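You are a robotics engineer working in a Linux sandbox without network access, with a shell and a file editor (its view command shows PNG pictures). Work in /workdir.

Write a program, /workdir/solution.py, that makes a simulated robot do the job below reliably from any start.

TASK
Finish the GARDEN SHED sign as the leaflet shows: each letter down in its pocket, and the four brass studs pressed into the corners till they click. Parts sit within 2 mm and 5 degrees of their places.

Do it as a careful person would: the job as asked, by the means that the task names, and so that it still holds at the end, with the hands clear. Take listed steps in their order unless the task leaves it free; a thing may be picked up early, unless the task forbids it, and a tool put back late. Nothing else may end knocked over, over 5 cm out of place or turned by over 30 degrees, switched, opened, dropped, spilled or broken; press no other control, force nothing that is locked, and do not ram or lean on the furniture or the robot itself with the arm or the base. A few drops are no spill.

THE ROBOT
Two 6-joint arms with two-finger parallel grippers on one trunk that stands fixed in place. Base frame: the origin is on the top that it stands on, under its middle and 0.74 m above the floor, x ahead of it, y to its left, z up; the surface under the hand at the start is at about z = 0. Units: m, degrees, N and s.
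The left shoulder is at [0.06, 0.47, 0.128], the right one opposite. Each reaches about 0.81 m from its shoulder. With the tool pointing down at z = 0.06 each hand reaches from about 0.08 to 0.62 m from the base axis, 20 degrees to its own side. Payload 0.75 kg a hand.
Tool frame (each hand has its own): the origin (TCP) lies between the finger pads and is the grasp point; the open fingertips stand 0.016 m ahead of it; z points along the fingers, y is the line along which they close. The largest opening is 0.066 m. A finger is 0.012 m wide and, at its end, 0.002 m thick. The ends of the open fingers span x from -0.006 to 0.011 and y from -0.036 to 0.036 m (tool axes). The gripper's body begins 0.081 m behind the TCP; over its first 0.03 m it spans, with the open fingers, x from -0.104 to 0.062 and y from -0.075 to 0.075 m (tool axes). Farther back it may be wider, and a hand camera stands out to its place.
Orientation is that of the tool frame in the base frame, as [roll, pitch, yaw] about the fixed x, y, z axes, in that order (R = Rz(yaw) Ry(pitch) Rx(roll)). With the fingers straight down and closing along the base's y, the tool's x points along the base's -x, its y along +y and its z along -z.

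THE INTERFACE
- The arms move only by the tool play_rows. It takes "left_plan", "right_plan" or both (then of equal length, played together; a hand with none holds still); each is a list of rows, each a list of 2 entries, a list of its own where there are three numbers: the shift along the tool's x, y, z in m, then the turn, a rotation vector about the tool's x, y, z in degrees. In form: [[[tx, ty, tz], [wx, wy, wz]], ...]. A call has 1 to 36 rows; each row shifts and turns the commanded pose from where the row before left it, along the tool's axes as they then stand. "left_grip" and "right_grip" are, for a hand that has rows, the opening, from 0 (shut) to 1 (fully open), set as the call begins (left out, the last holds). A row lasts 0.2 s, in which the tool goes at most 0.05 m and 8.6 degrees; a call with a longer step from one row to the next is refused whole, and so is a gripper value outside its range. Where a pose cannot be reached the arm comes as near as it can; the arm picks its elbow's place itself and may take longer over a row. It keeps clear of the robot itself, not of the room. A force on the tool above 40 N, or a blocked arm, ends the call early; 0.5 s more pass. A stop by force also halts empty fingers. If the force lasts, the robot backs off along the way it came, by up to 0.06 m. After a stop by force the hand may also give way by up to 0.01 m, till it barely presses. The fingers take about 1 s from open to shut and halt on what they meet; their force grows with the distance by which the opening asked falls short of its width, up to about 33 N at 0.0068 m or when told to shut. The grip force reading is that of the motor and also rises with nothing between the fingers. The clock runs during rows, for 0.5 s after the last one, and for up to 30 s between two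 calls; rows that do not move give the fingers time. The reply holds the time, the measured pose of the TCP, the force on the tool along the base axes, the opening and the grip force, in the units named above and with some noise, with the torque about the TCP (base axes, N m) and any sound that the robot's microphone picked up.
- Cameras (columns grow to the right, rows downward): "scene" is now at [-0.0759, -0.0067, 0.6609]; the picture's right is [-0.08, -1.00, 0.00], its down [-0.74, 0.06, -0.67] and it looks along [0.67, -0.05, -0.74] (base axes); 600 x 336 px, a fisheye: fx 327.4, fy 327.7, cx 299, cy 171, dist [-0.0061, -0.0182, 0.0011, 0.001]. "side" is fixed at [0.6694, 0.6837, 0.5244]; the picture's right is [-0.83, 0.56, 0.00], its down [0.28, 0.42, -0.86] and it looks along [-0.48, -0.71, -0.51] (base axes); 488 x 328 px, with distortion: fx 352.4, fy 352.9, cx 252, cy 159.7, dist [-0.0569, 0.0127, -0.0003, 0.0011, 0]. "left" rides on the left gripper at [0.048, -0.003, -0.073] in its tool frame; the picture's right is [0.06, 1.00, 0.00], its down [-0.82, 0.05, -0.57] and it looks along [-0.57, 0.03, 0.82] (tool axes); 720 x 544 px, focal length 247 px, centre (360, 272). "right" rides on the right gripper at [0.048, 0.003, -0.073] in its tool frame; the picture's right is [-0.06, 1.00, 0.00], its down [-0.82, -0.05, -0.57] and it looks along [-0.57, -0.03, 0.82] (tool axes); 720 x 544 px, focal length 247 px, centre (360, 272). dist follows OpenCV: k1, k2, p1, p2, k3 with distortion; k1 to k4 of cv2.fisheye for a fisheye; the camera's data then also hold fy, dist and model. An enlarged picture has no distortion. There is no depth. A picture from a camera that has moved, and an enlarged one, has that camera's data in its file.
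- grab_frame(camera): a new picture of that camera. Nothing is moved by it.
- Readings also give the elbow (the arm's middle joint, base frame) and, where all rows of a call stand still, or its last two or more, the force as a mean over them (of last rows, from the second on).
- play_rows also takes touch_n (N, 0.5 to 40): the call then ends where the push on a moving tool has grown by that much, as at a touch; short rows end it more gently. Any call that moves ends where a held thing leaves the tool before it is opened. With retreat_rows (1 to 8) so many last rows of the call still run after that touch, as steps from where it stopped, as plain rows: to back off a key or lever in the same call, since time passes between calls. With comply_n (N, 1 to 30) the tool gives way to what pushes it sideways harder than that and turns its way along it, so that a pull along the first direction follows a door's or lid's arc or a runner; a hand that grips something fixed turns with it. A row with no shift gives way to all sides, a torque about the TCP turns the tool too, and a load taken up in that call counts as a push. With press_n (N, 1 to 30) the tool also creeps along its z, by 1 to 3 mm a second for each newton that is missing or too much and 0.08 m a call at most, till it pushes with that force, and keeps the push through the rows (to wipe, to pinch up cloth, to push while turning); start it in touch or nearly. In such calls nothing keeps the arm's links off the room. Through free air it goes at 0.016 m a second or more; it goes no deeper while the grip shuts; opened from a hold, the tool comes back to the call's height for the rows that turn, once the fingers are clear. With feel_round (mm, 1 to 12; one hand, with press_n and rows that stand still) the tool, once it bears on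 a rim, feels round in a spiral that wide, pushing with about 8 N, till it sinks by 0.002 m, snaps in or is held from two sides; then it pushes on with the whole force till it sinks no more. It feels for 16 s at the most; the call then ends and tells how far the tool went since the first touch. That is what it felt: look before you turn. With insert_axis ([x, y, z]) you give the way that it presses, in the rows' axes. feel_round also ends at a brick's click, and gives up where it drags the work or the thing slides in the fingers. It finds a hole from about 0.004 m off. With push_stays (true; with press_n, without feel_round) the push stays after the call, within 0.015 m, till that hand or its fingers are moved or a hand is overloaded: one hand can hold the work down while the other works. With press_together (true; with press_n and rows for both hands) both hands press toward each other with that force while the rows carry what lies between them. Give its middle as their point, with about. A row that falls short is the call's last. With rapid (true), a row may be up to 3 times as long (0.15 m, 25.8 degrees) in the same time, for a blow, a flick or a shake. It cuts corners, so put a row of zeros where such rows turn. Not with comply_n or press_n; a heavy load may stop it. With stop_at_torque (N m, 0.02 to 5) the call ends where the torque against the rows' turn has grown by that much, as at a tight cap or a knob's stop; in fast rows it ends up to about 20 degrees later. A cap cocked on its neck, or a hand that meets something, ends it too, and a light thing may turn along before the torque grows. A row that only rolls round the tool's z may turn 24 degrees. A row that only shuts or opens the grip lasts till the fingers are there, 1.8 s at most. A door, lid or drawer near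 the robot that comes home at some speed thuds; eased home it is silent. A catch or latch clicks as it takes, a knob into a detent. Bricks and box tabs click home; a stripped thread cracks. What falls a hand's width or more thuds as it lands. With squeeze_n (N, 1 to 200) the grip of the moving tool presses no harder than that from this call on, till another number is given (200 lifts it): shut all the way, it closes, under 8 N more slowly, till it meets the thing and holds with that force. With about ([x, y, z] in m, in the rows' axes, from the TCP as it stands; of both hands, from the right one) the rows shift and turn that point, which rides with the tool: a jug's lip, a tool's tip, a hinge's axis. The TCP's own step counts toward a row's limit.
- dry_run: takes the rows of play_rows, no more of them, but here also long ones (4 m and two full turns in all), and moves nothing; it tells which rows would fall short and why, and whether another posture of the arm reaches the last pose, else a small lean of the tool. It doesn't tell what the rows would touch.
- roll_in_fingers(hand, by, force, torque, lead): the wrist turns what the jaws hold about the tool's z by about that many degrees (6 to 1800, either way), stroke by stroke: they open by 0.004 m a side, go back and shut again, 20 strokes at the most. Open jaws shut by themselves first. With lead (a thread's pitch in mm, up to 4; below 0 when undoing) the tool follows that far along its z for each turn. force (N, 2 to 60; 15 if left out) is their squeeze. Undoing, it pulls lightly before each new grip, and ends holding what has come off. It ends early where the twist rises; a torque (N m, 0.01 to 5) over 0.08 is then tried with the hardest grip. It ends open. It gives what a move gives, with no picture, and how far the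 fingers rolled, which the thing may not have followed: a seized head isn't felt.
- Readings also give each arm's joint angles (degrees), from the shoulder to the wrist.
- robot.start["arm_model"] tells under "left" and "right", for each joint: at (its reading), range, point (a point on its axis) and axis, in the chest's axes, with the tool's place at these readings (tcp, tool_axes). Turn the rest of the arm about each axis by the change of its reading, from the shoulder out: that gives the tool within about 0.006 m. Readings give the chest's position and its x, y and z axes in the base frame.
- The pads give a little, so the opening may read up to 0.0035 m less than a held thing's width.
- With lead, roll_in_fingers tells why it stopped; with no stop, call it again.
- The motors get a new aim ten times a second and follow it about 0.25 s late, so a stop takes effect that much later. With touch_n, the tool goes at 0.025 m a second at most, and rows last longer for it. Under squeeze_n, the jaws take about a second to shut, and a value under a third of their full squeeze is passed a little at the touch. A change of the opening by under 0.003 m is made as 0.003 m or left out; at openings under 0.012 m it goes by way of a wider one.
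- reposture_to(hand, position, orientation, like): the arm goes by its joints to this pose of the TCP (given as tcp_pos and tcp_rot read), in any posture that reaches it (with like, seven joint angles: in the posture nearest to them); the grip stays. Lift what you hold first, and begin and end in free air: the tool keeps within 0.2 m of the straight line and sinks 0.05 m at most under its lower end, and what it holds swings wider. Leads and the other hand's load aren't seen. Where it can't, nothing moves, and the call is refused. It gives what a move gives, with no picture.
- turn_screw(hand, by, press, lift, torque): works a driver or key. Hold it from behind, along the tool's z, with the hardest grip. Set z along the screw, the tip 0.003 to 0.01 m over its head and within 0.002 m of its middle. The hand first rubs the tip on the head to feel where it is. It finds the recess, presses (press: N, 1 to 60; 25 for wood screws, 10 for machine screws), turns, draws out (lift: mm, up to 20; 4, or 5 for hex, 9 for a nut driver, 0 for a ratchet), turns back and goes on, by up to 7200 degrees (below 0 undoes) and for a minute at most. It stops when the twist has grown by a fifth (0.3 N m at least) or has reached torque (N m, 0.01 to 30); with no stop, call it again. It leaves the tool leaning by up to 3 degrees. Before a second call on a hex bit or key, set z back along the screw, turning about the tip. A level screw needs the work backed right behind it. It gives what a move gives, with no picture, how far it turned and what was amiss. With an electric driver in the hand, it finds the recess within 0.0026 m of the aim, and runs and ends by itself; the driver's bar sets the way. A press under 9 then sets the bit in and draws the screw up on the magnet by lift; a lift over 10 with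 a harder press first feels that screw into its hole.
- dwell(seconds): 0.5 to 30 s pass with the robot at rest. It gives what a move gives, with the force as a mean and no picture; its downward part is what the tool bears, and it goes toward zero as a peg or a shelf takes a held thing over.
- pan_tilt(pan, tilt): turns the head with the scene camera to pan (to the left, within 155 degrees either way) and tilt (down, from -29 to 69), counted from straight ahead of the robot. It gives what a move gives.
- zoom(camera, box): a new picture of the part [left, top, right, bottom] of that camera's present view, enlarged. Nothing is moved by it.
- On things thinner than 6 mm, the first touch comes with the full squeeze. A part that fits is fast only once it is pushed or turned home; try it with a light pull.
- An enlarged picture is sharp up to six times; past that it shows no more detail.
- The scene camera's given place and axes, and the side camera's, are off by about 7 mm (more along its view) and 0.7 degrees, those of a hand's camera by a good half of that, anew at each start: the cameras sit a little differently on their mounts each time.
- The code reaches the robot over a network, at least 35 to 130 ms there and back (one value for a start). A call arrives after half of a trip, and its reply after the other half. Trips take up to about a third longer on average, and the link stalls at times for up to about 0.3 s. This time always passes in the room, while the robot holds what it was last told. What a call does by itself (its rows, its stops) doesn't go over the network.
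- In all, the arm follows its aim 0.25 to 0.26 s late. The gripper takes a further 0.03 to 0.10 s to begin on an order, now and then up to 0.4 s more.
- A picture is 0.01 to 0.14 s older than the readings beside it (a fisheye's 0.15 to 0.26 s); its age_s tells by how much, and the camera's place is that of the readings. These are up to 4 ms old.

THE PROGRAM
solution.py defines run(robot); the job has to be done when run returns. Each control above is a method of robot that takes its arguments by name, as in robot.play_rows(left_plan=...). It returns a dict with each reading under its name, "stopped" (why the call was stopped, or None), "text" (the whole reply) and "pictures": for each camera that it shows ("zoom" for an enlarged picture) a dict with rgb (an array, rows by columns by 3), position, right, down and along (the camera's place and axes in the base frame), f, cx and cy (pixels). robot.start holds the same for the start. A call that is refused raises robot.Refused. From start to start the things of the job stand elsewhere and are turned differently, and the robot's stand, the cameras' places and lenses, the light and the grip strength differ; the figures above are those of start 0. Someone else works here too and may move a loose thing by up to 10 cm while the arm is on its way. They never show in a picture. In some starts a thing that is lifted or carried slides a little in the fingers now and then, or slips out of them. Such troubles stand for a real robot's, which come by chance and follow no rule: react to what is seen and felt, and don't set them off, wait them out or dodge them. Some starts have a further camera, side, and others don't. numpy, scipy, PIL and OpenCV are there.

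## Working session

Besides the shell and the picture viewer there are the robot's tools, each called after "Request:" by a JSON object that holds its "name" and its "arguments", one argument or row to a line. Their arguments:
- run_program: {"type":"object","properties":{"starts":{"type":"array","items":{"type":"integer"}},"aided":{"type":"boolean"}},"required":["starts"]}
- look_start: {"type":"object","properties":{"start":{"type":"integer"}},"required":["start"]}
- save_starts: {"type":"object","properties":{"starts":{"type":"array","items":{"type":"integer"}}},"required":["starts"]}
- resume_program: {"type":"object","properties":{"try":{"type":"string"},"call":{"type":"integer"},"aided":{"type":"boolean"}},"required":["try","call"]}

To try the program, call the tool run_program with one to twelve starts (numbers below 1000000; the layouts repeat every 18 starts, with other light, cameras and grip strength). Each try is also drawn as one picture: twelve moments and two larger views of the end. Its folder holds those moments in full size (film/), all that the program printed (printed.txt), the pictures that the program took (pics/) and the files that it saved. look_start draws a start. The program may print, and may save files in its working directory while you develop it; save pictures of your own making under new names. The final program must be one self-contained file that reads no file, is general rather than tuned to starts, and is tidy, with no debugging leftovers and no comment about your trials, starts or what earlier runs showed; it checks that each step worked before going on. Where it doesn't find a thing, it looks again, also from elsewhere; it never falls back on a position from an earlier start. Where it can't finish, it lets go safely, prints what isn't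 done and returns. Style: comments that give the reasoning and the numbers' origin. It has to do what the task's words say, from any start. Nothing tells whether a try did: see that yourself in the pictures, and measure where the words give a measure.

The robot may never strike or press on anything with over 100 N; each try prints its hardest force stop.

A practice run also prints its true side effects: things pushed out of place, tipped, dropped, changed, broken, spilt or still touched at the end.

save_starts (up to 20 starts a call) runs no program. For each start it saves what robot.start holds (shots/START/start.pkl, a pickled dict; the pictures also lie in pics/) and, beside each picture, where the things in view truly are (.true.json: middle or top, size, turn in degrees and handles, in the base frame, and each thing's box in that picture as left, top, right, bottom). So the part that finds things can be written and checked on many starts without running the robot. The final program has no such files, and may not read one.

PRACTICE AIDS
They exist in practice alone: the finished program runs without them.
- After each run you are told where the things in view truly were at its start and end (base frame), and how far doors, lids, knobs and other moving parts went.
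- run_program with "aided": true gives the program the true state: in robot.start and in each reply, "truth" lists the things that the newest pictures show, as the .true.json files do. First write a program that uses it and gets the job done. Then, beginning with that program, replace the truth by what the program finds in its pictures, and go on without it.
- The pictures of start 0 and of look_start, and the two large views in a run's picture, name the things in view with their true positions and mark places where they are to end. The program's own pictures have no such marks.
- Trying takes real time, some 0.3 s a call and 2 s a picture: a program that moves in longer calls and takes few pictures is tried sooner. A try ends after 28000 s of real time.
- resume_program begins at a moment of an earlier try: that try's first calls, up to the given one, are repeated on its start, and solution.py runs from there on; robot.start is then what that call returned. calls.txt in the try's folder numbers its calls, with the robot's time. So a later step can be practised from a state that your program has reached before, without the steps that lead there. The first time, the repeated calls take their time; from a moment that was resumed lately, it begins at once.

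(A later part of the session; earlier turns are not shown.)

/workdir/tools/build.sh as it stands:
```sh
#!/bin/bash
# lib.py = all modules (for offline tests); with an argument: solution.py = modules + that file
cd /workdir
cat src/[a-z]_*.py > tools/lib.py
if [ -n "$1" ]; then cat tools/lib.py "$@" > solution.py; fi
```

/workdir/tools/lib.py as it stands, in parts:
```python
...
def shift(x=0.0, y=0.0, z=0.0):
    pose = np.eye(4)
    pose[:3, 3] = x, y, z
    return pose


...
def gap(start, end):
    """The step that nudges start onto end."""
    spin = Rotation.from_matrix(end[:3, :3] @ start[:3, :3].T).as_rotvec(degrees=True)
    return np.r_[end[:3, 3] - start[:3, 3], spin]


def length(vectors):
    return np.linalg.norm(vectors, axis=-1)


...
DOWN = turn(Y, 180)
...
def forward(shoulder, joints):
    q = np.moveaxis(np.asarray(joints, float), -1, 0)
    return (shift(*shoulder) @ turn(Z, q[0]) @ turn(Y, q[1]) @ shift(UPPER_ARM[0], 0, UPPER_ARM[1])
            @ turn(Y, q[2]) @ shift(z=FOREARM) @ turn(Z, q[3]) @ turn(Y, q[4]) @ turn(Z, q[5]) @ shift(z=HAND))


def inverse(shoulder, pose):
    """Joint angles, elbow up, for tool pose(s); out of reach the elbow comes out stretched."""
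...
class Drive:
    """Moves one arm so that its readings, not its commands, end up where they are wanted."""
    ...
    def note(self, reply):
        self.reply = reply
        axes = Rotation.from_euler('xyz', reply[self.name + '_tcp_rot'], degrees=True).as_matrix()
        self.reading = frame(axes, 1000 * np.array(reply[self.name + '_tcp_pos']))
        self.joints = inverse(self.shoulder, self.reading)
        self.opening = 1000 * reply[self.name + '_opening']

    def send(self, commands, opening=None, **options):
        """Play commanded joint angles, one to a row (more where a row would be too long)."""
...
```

```bash
cd /workdir && cat > tools/t.py <<'E'
from dbg import *
for s in (36,37,38):
    log,ctl=pickle.load(open(f'runs/008_start{s}/log.pkl','rb'))
    C=ctl[3:]
    if s==36:
        for c in C[:33]: print(c['n'],'dq',(c['want']-c['q0']).round(2),'miss',(c['want']-c['got']),'lead',c['cmd']-c['got'],'err',c['err'][:3].round(1))
    # statistics by attempt
    att=0;S={}
    for c,p in zip(ctl[1:],ctl):
        same=np.allclose(c['want'],p['want']);att=att+1 if same else 0
        if not same: kind='big' if abs(c['want']-c['q0']).max()>5 else 'small'
        S.setdefault((kind,att),[]).append([length(c['err'][:2]),abs(c['err'][2]),length(c['err'][3:])])
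    for k,v in S.items(): print(s,k,len(v),np.median(v,0),np.max(v,0))
E
python tools/t.py
```

```text
12 dq [ 17.59   8.28   9.2  -24.27 -16.49  53.36] miss [ 0.95 -0.2   0.43  0.27 -0.28  0.87] lead [ 0.08  0.6   0.39 -0.07 -0.25  0.18] err [-4.7 -6.4  1.1]
1 dq [ 0.95 -0.2   0.43  0.27 -0.28  0.87] miss [-0.06 -0.26  0.27  0.03 -0.17 -0.19] lead [ 0.02 -1.24  0.66  0.4  -0.42 -0.01] err [ 0.8 -0.2 -0.5]
1 dq [-0.06 -0.26  0.27  0.03 -0.17 -0.19] miss [-0.09 -0.07 -0.28 -0.22  0.35 -0.03] lead [-0.08 -1.31  0.37  0.18 -0.07 -0.15] err [ 0.7  1.4 -2.2]
6 dq [-20.37   6.6  -15.01  27.63  14.56 -21.92] miss [-0.31  0.07  0.37  0.04 -0.36 -0.16] lead [-0.39  0.5  -0.28  0.22 -0.09 -0.31] err [2.1 1.  2.4]
1 dq [-0.31  0.07  0.37  0.04 -0.36 -0.16] miss [ 0.14  0.02  0.12 -0.27 -0.09 -0.05] lead [-0.25  0.52  0.68 -0.05 -0.34 -0.37] err [ 0.1 -0.3  0.8]
1 dq [ 0.14  0.02  0.12 -0.27 -0.09 -0.05] miss [ 0.09  0.03 -0.39 -0.03  0.37  0.1 ] lead [-0.02  0.55  0.3  -0.3   0.03 -0.27] err [-0.7  0.1 -1.7]
37 dq [ 15.61  18.8  -35.22 -10.66   7.52 171.93] miss [ 0.13 -0.46  0.45  0.3  -0.22  0.3 ] lead [ 0.1   0.09  0.04 -0.01 -0.17  0.22] err [-1.  -2.1 -1.9]
1 dq [ 0.13 -0.46  0.45  0.3  -0.22  0.3 ] miss [-0.01 -0.37 -0.07  0.17  0.01  0.13] lead [ 0.09 -1.85  0.45  0.26 -0.07  0.35] err [-0.5 -0.3 -3.9]
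1 dq [-0.01 -0.37 -0.07  0.17  0.01  0.13] miss [-0.01 -0.47  0.87  0.05 -0.83 -0.19] lead [ 0.1  -2.32  0.87  0.31 -0.91  0.16] err [-0.2  0.   0. ]
31 dq [ -29.77   11.25  -20.12   16.38   -8.19 -141.33] miss [ 0.07 -0.14  0.16 -0.53 -0.7  -0.38] lead [-0.08 -0.47  1.03 -0.22 -0.87 -0.52] err [ 0.4  2.2 -0.9]
1 dq [ 0.07 -0.14  0.16 -0.53 -0.7  -0.38] miss [ 0.02 -0.12  0.18 -0.28 -0.46  0.01] lead [ 0.15 -2.51  1.14 -0.44 -0.88 -0.51] err [ 0.4  1.3 -0.5]
1 dq [ 0.02 -0.12  0.18 -0.28 -0.46  0.01] miss [ 0.05 -0.4   1.85 -0.07 -1.    0.08] lead [ 0.19 -2.91  2.99 -0.51 -1.87 -0.45] err [-0.  -0.7  6. ]
1 dq [ 0.06 -1.32  3.61 -0.14 -2.13 -0.46] miss [ 0.05 -0.33 -0.81  0.03  0.67  0.27] lead [ 0.24 -3.25  2.18 -0.47 -1.2  -0.24] err [-0.5 -0.7 -8. ]
1 dq [ 0.05 -0.33 -0.81  0.03  0.67  0.27] miss [-0.08  0.   -0.49  0.14  0.42  0.12] lead [ 0.17 -3.25  1.16 -0.23 -0.84  0.23] err [ 0.4 -0.2 -2.6]
1 dq [-0.08  0.   -0.49  0.14  0.42  0.12] miss [-0.09  0.06  0.4   0.09 -0.24 -0.29] lead [-0.15 -3.19  1.56 -0.14 -1.08 -0.07] err [0.7 0.2 2.9]
1 dq [-0.01  1.45 -2.55 -0.38  1.53  0.18] miss [ 0.06  0.15  0.01 -0.07  0.16 -0.11] lead [-0.09 -0.75  1.57 -0.42 -0.91 -0.18] err [-0.2 -0.7  1.9]
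1 dq [ 0.06  0.15  0.01 -0.07  0.16 -0.11] miss [ 0.05 -0.4   0.97  0.19 -0.39 -0.13] lead [ 0.17 -1.15  3.11 -0.23 -1.31 -0.51] err [-0.9 -1.2  1. ]
1 dq [ 0.05 -0.4   0.97  0.19 -0.39 -0.13] miss [ 0.05  0.51 -1.56 -0.01  0.4   0.17] lead [ 0.23 -2.86  1.55 -0.09 -0.83 -0.35] err [-1.2  1.7 -3.6]
1 dq [ 0.03  0.63 -1.8  -0.07  0.59  0.42] miss [ 0.01  0.34  0.22 -0.13 -0.13  0.44] lead [ 0.24 -0.55  1.5  -0.37 -1.24  0.28] err [0.2 0.2 5.1]
1 dq [ 0.01  0.34  0.22 -0.13 -0.13  0.44] miss [-0.01  0.29 -1.29 -0.09  0.82  0.05] lead [ 0.23 -0.26  0.37 -0.46 -0.08  0.33] err [ 0.3  0.2 -3.8]
1 dq [-0.01  0.29 -1.29 -0.09  0.82  0.05] miss [ 0.02 -1.18  1.82 -0.14 -0.77 -0.28] lead [ 0.26 -1.44  2.67 -0.6  -1.6   0.04] err [ 0.7 -1.1 -2.5]
17 dq [ 13.87 -43.82  77.57 -27.03 -28.8  -33.08] miss [ 0.08  1.79 -0.79 -0.    0.33  0.19] lead [ 0.31 -1.34  0.49 -0.61 -0.14 -0.06] err [-2.   2.2  9.6]
1 dq [ 0.08  1.79 -0.79 -0.    0.33  0.19] miss [-0.04  1.29 -2.08  0.5   1.47 -0.04] lead [ 0.27  0.75  0.19 -0.1   0.03  0.1 ] err [-3.1  4.3 -0.5]
1 dq [-0.04  1.29 -2.08  0.5   1.47 -0.04] miss [ 0.03 -0.13 -0.82 -0.01  0.23  0.14] lead [-0.04  0.62 -0.62 -0.28  0.27  0.07] err [-2.   2.8 -5.5]
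16 dq [-13.01  23.27 -38.09  20.25  13.76 -73.7 ] miss [-0.1  -0.49  0.57  0.17 -0.47 -0.45] lead [-0.14  0.13 -0.06 -0.11 -0.2  -0.39] err [ 0.6 -0.3 -1.8]
1 dq [-0.1  -0.49  0.57  0.17 -0.47 -0.45] miss [ 0.01 -0.46  0.72 -0.06 -0.59  0.09] lead [-0.13 -1.46  0.05 -0.17 -0.11 -0.3 ] err [ 0.4 -0.6 -0.6]
1 dq [ 0.01 -0.46  0.72 -0.06 -0.59  0.09] miss [ 0.01 -0.46  0.72 -0.06 -0.59  0.09] lead [ 0.26 -1.92  0.77 -0.62 -0.7   0.07] err [ 0.4 -0.6 -0.6]
57 dq [ 25.45  -4.13   0.93   3.86   6.2  262.51] miss [-0.    0.64 -0.85  0.35  0.7   0.37] lead [ 0.25  0.3  -0.18  0.14 -0.09  0.44] err [-1.5 -0.3  1.3]
1 dq [-0.    0.64 -0.85  0.35  0.7   0.37] miss [-0.07 -0.24  0.61  0.28 -0.58 -0.37] lead [ 0.19  0.06  0.43  0.42 -0.67  0.07] err [ 0.  -0.4  0.8]
1 dq [-0.07 -0.24  0.61  0.28 -0.58 -0.37] miss [ 0.2  -0.26  0.68 -0.4  -0.24  0.46] lead [ 0.08 -1.99  1.33  0.02 -0.87  0.2 ] err [ 0.9 -1.7  1.5]
17 dq [  0.73  16.78 -18.7  -32.18  16.33 -76.52] miss [-0.24  0.04 -0.41  0.19  0.56 -0.03] lead [ 0.11 -0.03  0.36 -0.32 -0.23  0.17] err [ 1.9  0.5 -1.5]
1 dq [-0.24  0.04 -0.41  0.19  0.56 -0.03] miss [-0.17 -0.06  0.22 -0.11 -0.13 -0.  ] lead [-0.21 -0.09  0.58  0.01 -0.36  0.17] err [1.7 1.1 0.4]
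1 dq [-0.17 -0.06  0.22 -0.11 -0.13 -0.  ] miss [ 0.16 -0.01  0.36  0.    0.    0.28] lead [-0.05 -2.01  1.59 -0.37 -0.66  0.45] err [-0.4 -1.7  1.7]
36 ('big', 0) 35 [2.2  1.83 0.7 ] [11.7   9.57  1.74]
36 ('big', 1) 28 [0.91 0.64 0.38] [5.27 5.34 1.09]
36 ('big', 2) 28 [0.79 1.49 0.34] [3.41 6.65 0.88]
36 ('small', 0) 18 [0.72 0.97 0.38] [1.93 8.02 1.02]
36 ('small', 1) 18 [0.77 0.87 0.28] [2.27 4.23 0.64]
36 ('small', 2) 18 [0.88 0.56 0.22] [2.11 3.72 0.63]
37 ('big', 0) 35 [1.68 1.72 0.61] [10.73  5.3   1.66]
37 ('big', 1) 28 [0.78 1.07 0.3 ] [3.8  6.92 0.9 ]
37 ('big', 2) 28 [0.72 0.85 0.31] [2.44 3.94 0.75]
37 ('small', 0) 18 [0.59 0.61 0.3 ] [1.69 1.63 0.55]
37 ('small', 1) 18 [0.64 0.62 0.29] [1.78 4.61 0.61]
37 ('small', 2) 18 [0.68 0.58 0.26] [1.99 3.17 0.48]
38 ('big', 0) 35 [1.73 1.83 0.86] [9.05 7.9  1.49]
38 ('big', 1) 28 [0.91 0.77 0.43] [9.69 4.23 1.24]
38 ('big', 2) 28 [0.74 0.88 0.32] [3.13 4.04 0.99]
38 ('small', 0) 18 [0.62 0.5  0.33] [1.24 1.97 0.81]
38 ('small', 1) 18 [0.8  0.67 0.32] [1.63 3.67 0.57]
38 ('small', 2) 18 [0.44 0.7  0.32] [1.82 5.32 0.45]
```

```bash
cd /workdir && cat > tools/t.py <<'E'
from dbg import *
log,ctl=pickle.load(open(f'runs/008_start36/log.pkl','rb'))
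S=np.array([60,470,128.])
for c in ctl[3:48]:
    d=gap(forward(S,c['c0']),forward(S,c['cmd']));e=gap(forward(S,c['q0']),forward(S,c['got']));l=gap(forward(S,c['got']),forward(S,c['cmd']))
    f=lambda v:' '.join('%5.2f'%x for x in v)
    if c['n']==1: print('dC',f(c['cmd']-c['c0']),'| dQ',f(c['got']-c['q0']),'| cart %4.1f %4.2f got %4.1f %4.2f'%(length(d[:3]),length(d[3:]),length(e[:3]),length(e[3:])),'| lead %4.1f %4.2f'%(length(l[:3]),length(l[3:])))
    else: print('big',c['got'].round(0),'lead %4.1f %4.2f'%(length(l[:3]),length(l[3:])), f(c['cmd']-c['got']), 'raw-ik',f(np.array(c['raw'])[[0,1,3,4,5,6]]*[-1,1,1,-1,1,-1]-c['got']))
E
python tools/t.py; sed -n 5,12p runs/008_start36/calls.txt | cut -c1-300
```

```text
big [-37.  16.  94. -24.  71.  -1.] lead  6.4 0.69  0.08  0.60  0.39 -0.07 -0.25  0.18 raw-ik  0.03  0.02 -0.07  0.01  0.06  0.11
dC  0.95 -1.77  0.43  0.70 -0.28  0.87 | dQ  1.01  0.07  0.16  0.23 -0.10  1.06 | cart 13.6 2.05 got  8.4 0.36 | lead  5.8 1.06
dC -0.06 -0.26  0.27  0.03 -0.17 -0.30 | dQ  0.03 -0.19  0.55  0.25 -0.52 -0.16 | cart  1.0 0.27 got  2.3 0.43 | lead  7.7 0.97
big [-56.  23.  80.   4.  85. -22.] lead  3.7 0.31 -0.39  0.50 -0.28  0.22 -0.09 -0.31 raw-ik  0.04  0.02 -0.01 -0.06 -0.04  0.07
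dC -0.31  0.07  1.20  0.04 -0.52 -0.16 | dQ -0.45  0.06  0.24  0.31 -0.27 -0.11 | cart  7.7 0.77 got  2.9 0.53 | lead  7.8 0.83
dC  0.28  0.02  0.12 -0.50 -0.09 -0.05 | dQ  0.05 -0.02  0.51 -0.24 -0.46 -0.15 | cart  1.0 0.65 got  2.7 0.31 | lead  6.0 0.95
big [-41.  42.  45.  -7.  92. 149.] lead  1.5 0.11  0.10  0.09  0.04 -0.01 -0.17  0.22 raw-ik -0.05  0.02  0.01  0.03 -0.05  0.10
dC  0.13 -2.03  0.93  0.39 -0.13  0.30 | dQ  0.13 -0.09  0.53  0.12 -0.24  0.18 | cart 14.8 1.33 got  2.7 0.22 | lead 15.4 1.55
dC  0.00 -0.37 -0.52  0.17  0.00  0.13 | dQ -0.00  0.10 -0.94  0.12  0.84  0.32 | cart  6.5 0.93 got  3.9 0.43 | lead 17.7 2.40
big [-71.  53.  24.  10.  85.   9.] lead  1.8 0.55 -0.08 -0.47  1.03 -0.22 -0.87 -0.52 raw-ik  0.06  0.22 -0.29 -0.03  0.14  0.06
dC  0.27 -2.06  0.09 -0.47 -0.25 -0.38 | dQ  0.05 -0.02 -0.02 -0.25 -0.24 -0.39 | cart 22.1 2.40 got  1.0 0.59 | lead 21.2 2.42
dC  0.02 -0.12  0.18 -0.28 -0.46  0.00 | dQ -0.03  0.28 -1.68 -0.21  0.54 -0.06 | cart  1.5 0.48 got  6.8 0.91 | lead 15.4 1.93
dC  0.06 -1.32  3.61 -0.14 -2.13 -0.52 | dQ  0.01 -0.98  4.42 -0.18 -2.80 -0.73 | cart  5.9 0.31 got 13.6 0.66 | lead 23.2 2.36
dC  0.05 -0.33 -1.35  0.13  0.61  0.62 | dQ  0.12 -0.34 -0.33 -0.11  0.24  0.15 | cart 11.6 1.11 got  5.5 0.40 | lead 29.3 2.89
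dC -0.30  0.00 -0.49  0.14  0.42  0.12 | dQ  0.02 -0.06 -0.89  0.05  0.66  0.41 | cart  3.8 0.35 got  5.5 0.37 | lead 26.6 2.72
dC  0.00  3.75 -2.55 -0.60  1.53  0.18 | dQ -0.06  1.31 -2.56 -0.32  1.37  0.30 | cart 27.5 2.81 got  2.1 0.36 | lead  2.6 0.47
dC  0.26  0.15  0.59 -0.07  0.16 -0.32 | dQ  0.00  0.55 -0.95 -0.26  0.56  0.02 | cart  6.4 1.04 got  1.2 0.30 | lead  6.0 0.79
dC  0.05 -2.63  0.97  0.34 -0.31 -0.13 | dQ  0.00 -0.91  2.53  0.20 -0.79 -0.29 | cart 23.5 2.02 got  5.4 0.82 | lead 22.8 2.23
dC  0.03  2.60 -2.07 -0.22  0.31  0.61 | dQ  0.02  0.29 -2.02  0.06  0.72 -0.01 | cart 16.7 1.08 got  8.7 1.03 | lead  2.6 0.44
dC  0.01  0.34  0.38 -0.13  0.21  0.44 | dQ  0.03  0.05  1.51 -0.04 -0.95  0.39 | cart  6.6 1.08 got  8.9 0.86 | lead  1.2 0.40
dC  0.00  0.29 -0.81 -0.09  0.06  0.05 | dQ -0.03  1.47 -3.11  0.06  1.59  0.33 | cart  2.3 0.46 got  1.9 0.12 | lead  1.2 0.64
big [-57.   9.  99. -18.  57. -24.] lead  8.3 1.27  0.31 -1.34  0.49 -0.61 -0.14 -0.06 raw-ik  0.04  0.08 -0.07 -0.01  0.05  0.03
dC  0.08  2.59  1.00  0.00 -0.98  0.38 | dQ  0.12  0.50  1.29 -0.50 -1.15  0.23 | cart 25.1 2.57 got 10.4 0.82 | lead  7.1 0.98
dC -0.39  1.29 -2.08  0.33  1.47 -0.22 | dQ -0.07  1.42 -1.27  0.50  1.24 -0.19 | cart  5.9 0.99 got  5.3 1.48 | lead  2.8 0.37
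big [-69.  35.  61.   2.  71. -97.] lead  2.1 0.34 -0.14  0.13 -0.06 -0.11 -0.20 -0.39 raw-ik  0.10  0.00  0.06 -0.09 -0.07  0.13
dC -0.10 -1.63 -0.05  0.17  0.22 -0.45 | dQ -0.11 -0.03 -0.16  0.23  0.13 -0.54 | cart 16.3 1.52 got  1.3 0.42 | lead 14.3 1.57
dC  0.38 -0.46  0.72 -0.45 -0.59  0.37 | dQ  0.00  0.00  0.00  0.00  0.00  0.00 | cart  2.5 0.47 got  0.0 0.00 | lead 14.8 1.95
big [-44.  30.  62.   6.  77. 164.] lead  3.4 0.30  0.25  0.30 -0.18  0.14 -0.09  0.44 raw-ik -0.05  0.11 -0.06  0.07  0.01  0.03
dC  0.00  0.64 -0.85  0.35  0.70  0.37 | dQ  0.07  0.88 -1.46  0.07  1.28  0.74 | cart  2.0 0.74 got  1.6 0.96 | lead  4.1 0.46
dC -0.38 -2.03  0.83  0.28 -0.55 -0.70 | dQ -0.27  0.02 -0.07  0.68 -0.34 -0.83 | cart 15.1 1.85 got  1.7 0.86 | lead 11.8 1.52
big [-43.  48.  42. -25.  94.  88.] lead  1.1 0.34  0.11 -0.03  0.36 -0.32 -0.23  0.17 raw-ik -0.01  0.07 -0.14 -0.02  0.10  0.12
dC -0.39  0.04 -0.41  0.62  0.56 -0.03 | dQ -0.07  0.10 -0.63  0.29  0.69 -0.03 | cart  2.3 0.88 got  2.0 0.46 | lead  3.0 0.23
dC -0.17 -1.97  0.88 -0.49 -0.43  0.00 | dQ -0.32 -0.05 -0.13 -0.11 -0.13 -0.28 | cart 15.4 1.56 got  3.7 0.21 | lead 12.0 1.28
dC  0.37 -0.08  0.56 -0.11 -0.09  0.14 | dQ  0.15 -0.05  0.21 -0.39 -0.14  0.12 | cart  3.8 0.46 got  0.2 0.41 | lead 10.3 0.86
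dC  0.06 -0.03  0.35  0.52  0.32  0.18 | dQ  0.12 -0.04  0.53  0.28  0.13  0.13 | cart  3.8 0.78 got  3.9 0.62 | lead 10.9 0.90
dC -0.22  0.00 -1.10  0.00 -0.32  0.05 | dQ  0.04 -0.14  0.47  0.01 -0.52  0.09 | cart  7.2 1.42 got  1.3 0.26 | lead 16.9 2.16
dC -0.10 -1.15  2.86 -0.26 -1.11  0.91 | dQ -0.22 -0.36  1.20  0.05 -0.36  0.79 | cart  6.3 0.63 got  4.4 0.81 | lead 16.3 1.99
dC  0.27 -0.65  0.42 -0.08 -0.76  0.12 | dQ  0.03 -0.67  0.70 -0.17 -0.88  0.14 | cart  5.0 1.08 got  3.1 0.89 | lead 17.5 2.12
dC  0.09  2.26 -1.59  0.32  0.46 -0.28 | dQ  0.11  0.11 -0.43  0.02 -0.02  0.05 | cart 14.3 1.25 got  2.2 0.37 | lead  3.5 0.60
dC  0.07 -2.38  1.62 -0.43 -0.60  0.34 | dQ  0.04 -0.35  0.68 -0.08 -0.39  0.36 | cart 15.2 1.52 got  0.6 0.24 | lead 17.6 1.85
dC  0.03  2.28 -1.39 -0.08  0.51 -0.46 | dQ  0.03 -0.03 -0.74 -0.12  0.42 -0.48 | cart 14.6 1.56 got  4.4 0.35 | lead  2.2 0.26
dC  0.00  0.20  1.31  0.33 -0.42  0.22 | dQ -0.01  0.18  0.10  0.09 -0.10  0.02 | cart  9.6 1.08 got  2.4 0.21 | lead  8.8 0.78
big [-73.  15.  86.  15.  67. -56.] lead 10.4 1.52 -0.08 -1.82  0.91 -0.08 -0.55 -0.27 raw-ik  0.02 -0.01 -0.00 -0.02 -0.09  0.07
dC -0.10  2.52 -1.53 -0.37  0.40 -0.59 | dQ -0.12  0.23 -0.10 -0.01 -0.20 -0.71 | cart 14.1 1.47 got  2.1 0.58 | lead  3.1 0.49
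dC  0.26  0.37 -0.89 -0.20  0.48  0.48 | dQ  0.02  0.45 -0.96 -0.18  0.48  0.10 | cart  3.2 0.10 got  3.0 0.15 | lead  2.0 0.39
5 14.9 s play_rows
6 14.9 s zoom
7 17.9 s play_rows
8 18.7 s play_rows
9 19.4 s play_rows
10 19.5 s grab_frame
11 21.2 s play_rows
12 22.0 s play_rows
```

```bash
cd /workdir && cat > tools/x2.py <<'E'

import pickle,time
def run(robot):
    A={h:Drive(robot,h) for h in('left','right')};log=[]
    def go(a,T,speed=30,**kw):
        q0=a.command;q1=inverse(a.shoulder,T);d=gap(a.reading,T)
        n=int(1.5*max(length(d[:3])/speed,abs(q1-q0).max()/7))+1
        s=(1-np.cos(np.pi*np.arange(1,n+1)/n))/2
        a.send(q0+s[:,None]*(q1-q0))
    go(A['right'],shift(250,-520,250)@DOWN)
    a=A['left'];go(a,shift(380,60,120)@DOWN)
    unitstep=np.array([.1,.3,.2,.15,.15,.15])
    def step(d,hold):
        a.send([a.command+d]*(1+hold));q=[a.joints]
        for i in range(2): a.note(robot.dwell(seconds=0.5));q.append(a.joints)
        log.append((a.command,q,hold))
    step(0*unitstep,0)
    for sg,n,k,hold in ((1,8,1,0),(-1,12,1,0),(1,4,3,0),(-1,4,3,3),(1,7,1,3),(1,12,.3,0)):
        for i in range(n): step(sg*k*unitstep,hold)
    pickle.dump(log,open('log.pkl','wb'))
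E
tools/build.sh tools/x2.py
```

```text
(no output)
```

Request:
{"name": "run_program", "arguments": {
  "starts": [36],
  "aided": true
}}

```text
start 36: the program ran to its end; ended at 153 s after 146 calls; force stops 0; side effects: none; picture: runs/009_start36/film.png
truly, at the start (base frame, m): shed plaque middle [0.39, -0.055, 0.014], turned -90.0 degrees; cut g letter middle [0.398, -0.289, 0.026], turned 163.0 degrees; cut a letter middle [0.503, 0.186, 0.026], turned 51.0 degrees; cut r letter middle [0.258, 0.298, 0.026], turned -117.0 degrees; cut d letter middle [0.265, -0.276, 0.026], turned 81.0 degrees; cut e letter middle [0.344, 0.26, 0.026], turned -112.0 degrees; cut n letter middle [0.24, 0.2, 0.018], turned 166.0 degrees; cut s letter middle [0.288, -0.352, 0.026], turned -121.0 degrees; cut h letter middle [0.518, -0.387, 0.023], turned 116.0 degrees; cut e letter middle [0.294, -0.431, 0.019], turned 164.0 degrees; cut d letter middle [0.382, 0.193, 0.026], turned -92.0 degrees; brass corner stud middle [0.455, 0.327, 0.009], turned -179.0 degrees; brass corner stud middle [0.425, 0.126, 0.009], turned 171.0 degrees; brass corner stud middle [0.48, -0.3, 0.02], turned -90.0 degrees; brass corner stud middle [0.471, -0.229, 0.009], turned 28.0 degrees; letter board middle [0.38, 0.23, 0.009], turned -90.0 degrees
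truly, at the end (base frame, m): shed plaque middle [0.39, -0.055, 0.014], turned -90.0 degrees; cut g letter middle [0.398, -0.289, 0.026], turned 163.0 degrees; cut a letter middle [0.503, 0.186, 0.026], turned 51.0 degrees; cut r letter middle [0.258, 0.298, 0.026], turned -117.0 degrees; cut d letter middle [0.265, -0.276, 0.026], turned 81.0 degrees; cut e letter middle [0.344, 0.26, 0.026], turned -112.0 degrees; cut n letter middle [0.24, 0.2, 0.018], turned 166.0 degrees; cut s letter middle [0.288, -0.352, 0.026], turned -121.0 degrees; cut h letter middle [0.518, -0.387, 0.023], turned 116.0 degrees; cut e letter middle [0.294, -0.431, 0.019], turned 164.0 degrees; cut d letter middle [0.382, 0.193, 0.026], turned -92.0 degrees; brass corner stud middle [0.455, 0.327, 0.009], turned -179.0 degrees; brass corner stud middle [0.425, 0.126, 0.009], turned 171.0 degrees; brass corner stud middle [0.48, -0.3, 0.02], turned -90.0 degrees; brass corner stud middle [0.471, -0.229, 0.009], turned 28.0 degrees; letter board middle [0.38, 0.23, 0.009], turned -90.0 degrees
```

```bash
cd /workdir && cat > tools/t.py <<'E'
from dbg import *
log=pickle.load(open(f'runs/009_start36/log.pkl','rb'))
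f=lambda v:' '.join('%5.2f'%x for x in v)
c0=log[0][0];print(c0)
for c,q,h in log: print(h,'C',f(c-c0),'| Q',f(q[2]-c0),'| late',f(q[1]-q[0]),'|',f([abs(q[2]-q[1]).max()]))
E
python tools/t.py
```

```text
[-52.05  34.95  58.84   0.    86.21 -52.05]
0 C  0.00  0.00  0.00  0.00  0.00  0.00 | Q  0.24 -0.31  0.44 -0.05  0.29  0.24 | late  0.00  0.00  0.00  0.00  0.00  0.00 |  0.00
0 C  0.10  0.30  0.20  0.15  0.15  0.15 | Q  0.24 -0.09  0.42  0.01  0.17  0.24 | late  0.03  0.16  0.10  0.03  0.09  0.03 |  0.00
0 C  0.20  0.60  0.40  0.30  0.30  0.30 | Q  0.20  0.04  0.35  0.14  0.27  0.19 | late  0.00  0.00  0.00  0.00  0.00  0.00 |  0.00
0 C  0.30  0.90  0.60  0.45  0.45  0.45 | Q  0.18  0.36  0.40  0.51  0.37  0.15 | late -0.02  0.07 -0.12  0.06  0.13 -0.03 |  0.00
0 C  0.40  1.20  0.80  0.60  0.60  0.60 | Q  0.31  0.76  0.45  0.72  0.51  0.27 | late  0.01  0.03  0.00  0.06  0.04  0.00 |  0.00
0 C  0.50  1.50  1.00  0.75  0.75  0.75 | Q  0.52  1.15  0.44  0.67  0.82  0.99 | late -0.03 -0.00  0.01  0.06  0.07 -0.03 |  0.00
0 C  0.60  1.80  1.20  0.90  0.90  0.90 | Q  0.53  1.45  0.56  0.97  0.94  0.99 | late -0.02  0.02  0.04  0.06  0.02 -0.02 |  0.00
0 C  0.70  2.10  1.40  1.05  1.05  1.05 | Q  0.54  1.94  0.69  1.07  1.39  1.02 | late  0.00  0.00  0.00  0.00  0.00  0.00 |  0.00
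0 C  0.80  2.40  1.60  1.20  1.20  1.20 | Q  0.73  2.05  0.83  1.06  1.43  1.21 | late -0.01  0.03 -0.02  0.06  0.06 -0.01 |  0.00
0 C  0.70  2.10  1.40  1.05  1.05  1.05 | Q  0.74  2.00  0.91  0.98  1.45  1.23 | late -0.02  0.00 -0.01 -0.00  0.00 -0.02 |  0.00
0 C  0.60  1.80  1.20  0.90  0.90  0.90 | Q  0.71  2.09  0.82  1.02  1.03  1.18 | late -0.02 -0.04  0.07  0.08 -0.09 -0.03 |  0.00
0 C  0.50  1.50  1.00  0.75  0.75  0.75 | Q  0.61  2.02  0.94  0.94  1.05  1.19 | late  0.00  0.00  0.00  0.00  0.00  0.00 |  0.00
0 C  0.40  1.20  0.80  0.60  0.60  0.60 | Q  0.58  2.12  0.74  0.77  1.14  0.68 | late -0.00  0.02 -0.04 -0.01  0.02 -0.10 |  0.00
0 C  0.30  0.90  0.60  0.45  0.45  0.45 | Q  0.44  2.06  0.74  0.45  0.80  0.66 | late -0.02  0.02 -0.04 -0.00  0.02 -0.02 |  0.00
0 C  0.20  0.60  0.40  0.30  0.30  0.30 | Q  0.37  2.07  0.33  0.32  0.41  0.57 | late -0.00  0.05 -0.10 -0.00  0.04 -0.00 |  0.00
0 C  0.10  0.30  0.20  0.15  0.15  0.15 | Q  0.26  2.11 -0.48  0.33  1.04  0.46 | late -0.01 -0.02  0.03 -0.00 -0.01 -0.01 |  0.00
0 C  0.00  0.00  0.00 -0.00  0.00  0.00 | Q  0.17  2.06 -0.38  0.30  0.63  0.36 | late  0.00  0.00  0.00  0.00  0.00  0.00 |  0.00
0 C -0.10 -0.30 -0.20 -0.15 -0.15 -0.15 | Q  0.06  2.08 -0.62 -0.19  0.59 -0.11 | late -0.02  0.00 -0.02 -0.00  0.02 -0.02 |  0.00
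0 C -0.20 -0.60 -0.40 -0.30 -0.30 -0.30 | Q -0.04  1.42 -0.79 -0.25  0.20 -0.12 | late -0.02 -0.22  0.10  0.04 -0.16  0.08 |  0.00
0 C -0.30 -0.90 -0.60 -0.45 -0.45 -0.45 | Q -0.14  1.32 -0.94 -0.29  0.22 -0.21 | late  0.01 -0.04 -0.11  0.00  0.14  0.01 |  0.00
0 C -0.40 -1.20 -0.80 -0.60 -0.60 -0.60 | Q -0.23  0.55 -0.93 -0.43 -0.17 -0.30 | late -0.03 -0.02 -0.00  0.08 -0.04 -0.03 |  0.00
0 C -0.10 -0.30 -0.20 -0.15 -0.15 -0.15 | Q -0.19  0.51 -0.29 -0.16 -0.10 -0.28 | late -0.00 -0.04  0.06  0.12  0.13 -0.01 |  0.00
0 C  0.20  0.60  0.40  0.30  0.30  0.30 | Q -0.02  0.54 -0.15  0.43  0.16 -0.15 | late -0.00  0.05 -0.08  0.06  0.11 -0.01 |  0.02
0 C  0.50  1.50  1.00  0.75  0.75  0.75 | Q  0.36  1.20  0.24  0.66  0.98  0.64 | late -0.06  0.06  0.05  0.06 -0.03 -0.06 |  0.00
0 C  0.80  2.40  1.60  1.20  1.20  1.20 | Q  0.68  1.84  1.12  0.91  1.19  0.97 | late  0.02  0.06 -0.02 -0.01  0.10  0.02 |  0.00
3 C  0.50  1.50  1.00  0.75  0.75  0.75 | Q  0.65  1.88  0.93  1.00  1.13  0.92 | late  0.00  0.00  0.00  0.00  0.00  0.00 |  0.02
3 C  0.20  0.60  0.40  0.30  0.30  0.30 | Q  0.47  1.91  0.47  0.40  0.51  0.87 | late  0.00  0.00  0.00  0.00  0.00  0.00 |  0.00
3 C -0.10 -0.30 -0.20 -0.15 -0.15 -0.15 | Q  0.02  1.90 -0.53  0.03  0.13 -0.07 | late  0.00  0.00  0.00  0.00  0.00  0.00 |  0.00
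3 C -0.40 -1.20 -0.80 -0.60 -0.60 -0.60 | Q -0.32  1.10 -1.04 -0.30  0.04 -0.30 | late  0.00  0.00  0.00  0.00  0.00  0.00 |  0.00
3 C -0.30 -0.90 -0.60 -0.45 -0.45 -0.45 | Q -0.24  0.93 -0.93 -0.39 -0.33 -0.22 | late  0.00  0.00  0.00  0.00  0.00  0.00 |  0.00
3 C -0.20 -0.60 -0.40 -0.30 -0.30 -0.30 | Q -0.28  0.95 -0.94 -0.25 -0.32 -0.26 | late  0.00  0.00  0.00  0.00  0.00  0.00 |  0.00
3 C -0.10 -0.30 -0.20 -0.15 -0.15 -0.15 | Q -0.26  0.89 -0.51 -0.08 -0.32 -0.25 | late  0.00  0.00  0.00  0.00  0.00  0.00 |  0.04
3 C  0.00  0.00  0.00 -0.00  0.00  0.00 | Q -0.10  0.99 -0.68 -0.09  0.38 -0.19 | late  0.00  0.00  0.00  0.00  0.00  0.00 |  0.00
3 C  0.10  0.30  0.20  0.15  0.15  0.15 | Q  0.07  0.93 -0.56 -0.11  0.47 -0.12 | late  0.00  0.00  0.00  0.00  0.00  0.00 |  0.04
3 C  0.20  0.60  0.40  0.30  0.30  0.30 | Q  0.08  0.94 -0.37  0.31  0.46  0.27 | late  0.00  0.00  0.00  0.00  0.00  0.00 |  0.00
3 C  0.30  0.90  0.60  0.45  0.45  0.45 | Q  0.11  0.97 -0.07  0.40  0.57  0.29 | late  0.00  0.00  0.00  0.00  0.00  0.00 |  0.00
0 C  0.33  0.99  0.66  0.49  0.50  0.49 | Q  0.17  0.85  0.15  0.52  0.63  0.24 | late  0.06  0.00 -0.01 -0.00  0.00 -0.04 |  0.00
0 C  0.36  1.08  0.72  0.54  0.54  0.54 | Q  0.18  0.95  0.20  0.56  0.69  0.25 | late  0.00  0.00  0.00  0.00  0.00  0.00 |  0.00
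0 C  0.39  1.17  0.78  0.58  0.59  0.59 | Q  0.21  1.02  0.08  0.63  0.82  0.28 | late  0.00  0.00  0.00  0.00  0.00  0.00 |  0.00
0 C  0.42  1.26  0.84  0.63  0.63  0.63 | Q  0.24  0.97  0.13  0.63  0.82  0.31 | late  0.00  0.00  0.00  0.00  0.00  0.00 |  0.00
0 C  0.45  1.35  0.90  0.68  0.68  0.68 | Q  0.33  1.19  0.23  0.64  1.00  0.30 | late -0.01 -0.01  0.04 -0.00 -0.03 -0.01 |  0.00
0 C  0.48  1.44  0.96  0.72  0.72  0.72 | Q  0.33  1.19  0.23  0.65  1.00  0.40 | late  0.00  0.00  0.00  0.00  0.00  0.00 |  0.00
0 C  0.51  1.53  1.02  0.77  0.77  0.77 | Q  0.38  1.15  0.65  0.77  0.79  0.45 | late  0.01 -0.05  0.08  0.08 -0.10  0.00 |  0.00
0 C  0.54  1.62  1.08  0.81  0.81  0.81 | Q  0.47  1.39  0.58  0.77  1.24  0.45 | late  0.01 -0.02  0.05  0.00 -0.03  0.01 |  0.00
0 C  0.57  1.71  1.14  0.86  0.86  0.86 | Q  0.42  1.44  0.67  0.83  1.20  0.40 | late  0.00  0.00  0.00  0.00  0.00  0.00 |  0.00
0 C  0.60  1.80  1.20  0.90  0.90  0.90 | Q  0.46  1.58  0.68  0.98  1.20  0.82 | late  0.01  0.02 -0.01  0.00 -0.01  0.01 |  0.00
0 C  0.63  1.89  1.26  0.95  0.95  0.95 | Q  0.45  1.55  0.77  0.98  1.14  0.82 | late  0.00  0.00  0.00  0.00  0.00  0.00 |  0.00
0 C  0.66  1.98  1.32  0.99  0.99  0.99 | Q  0.51  1.59  0.99  0.97  1.01  0.98 | late  0.01  0.02 -0.03  0.00  0.01  0.01 |  0.00
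```

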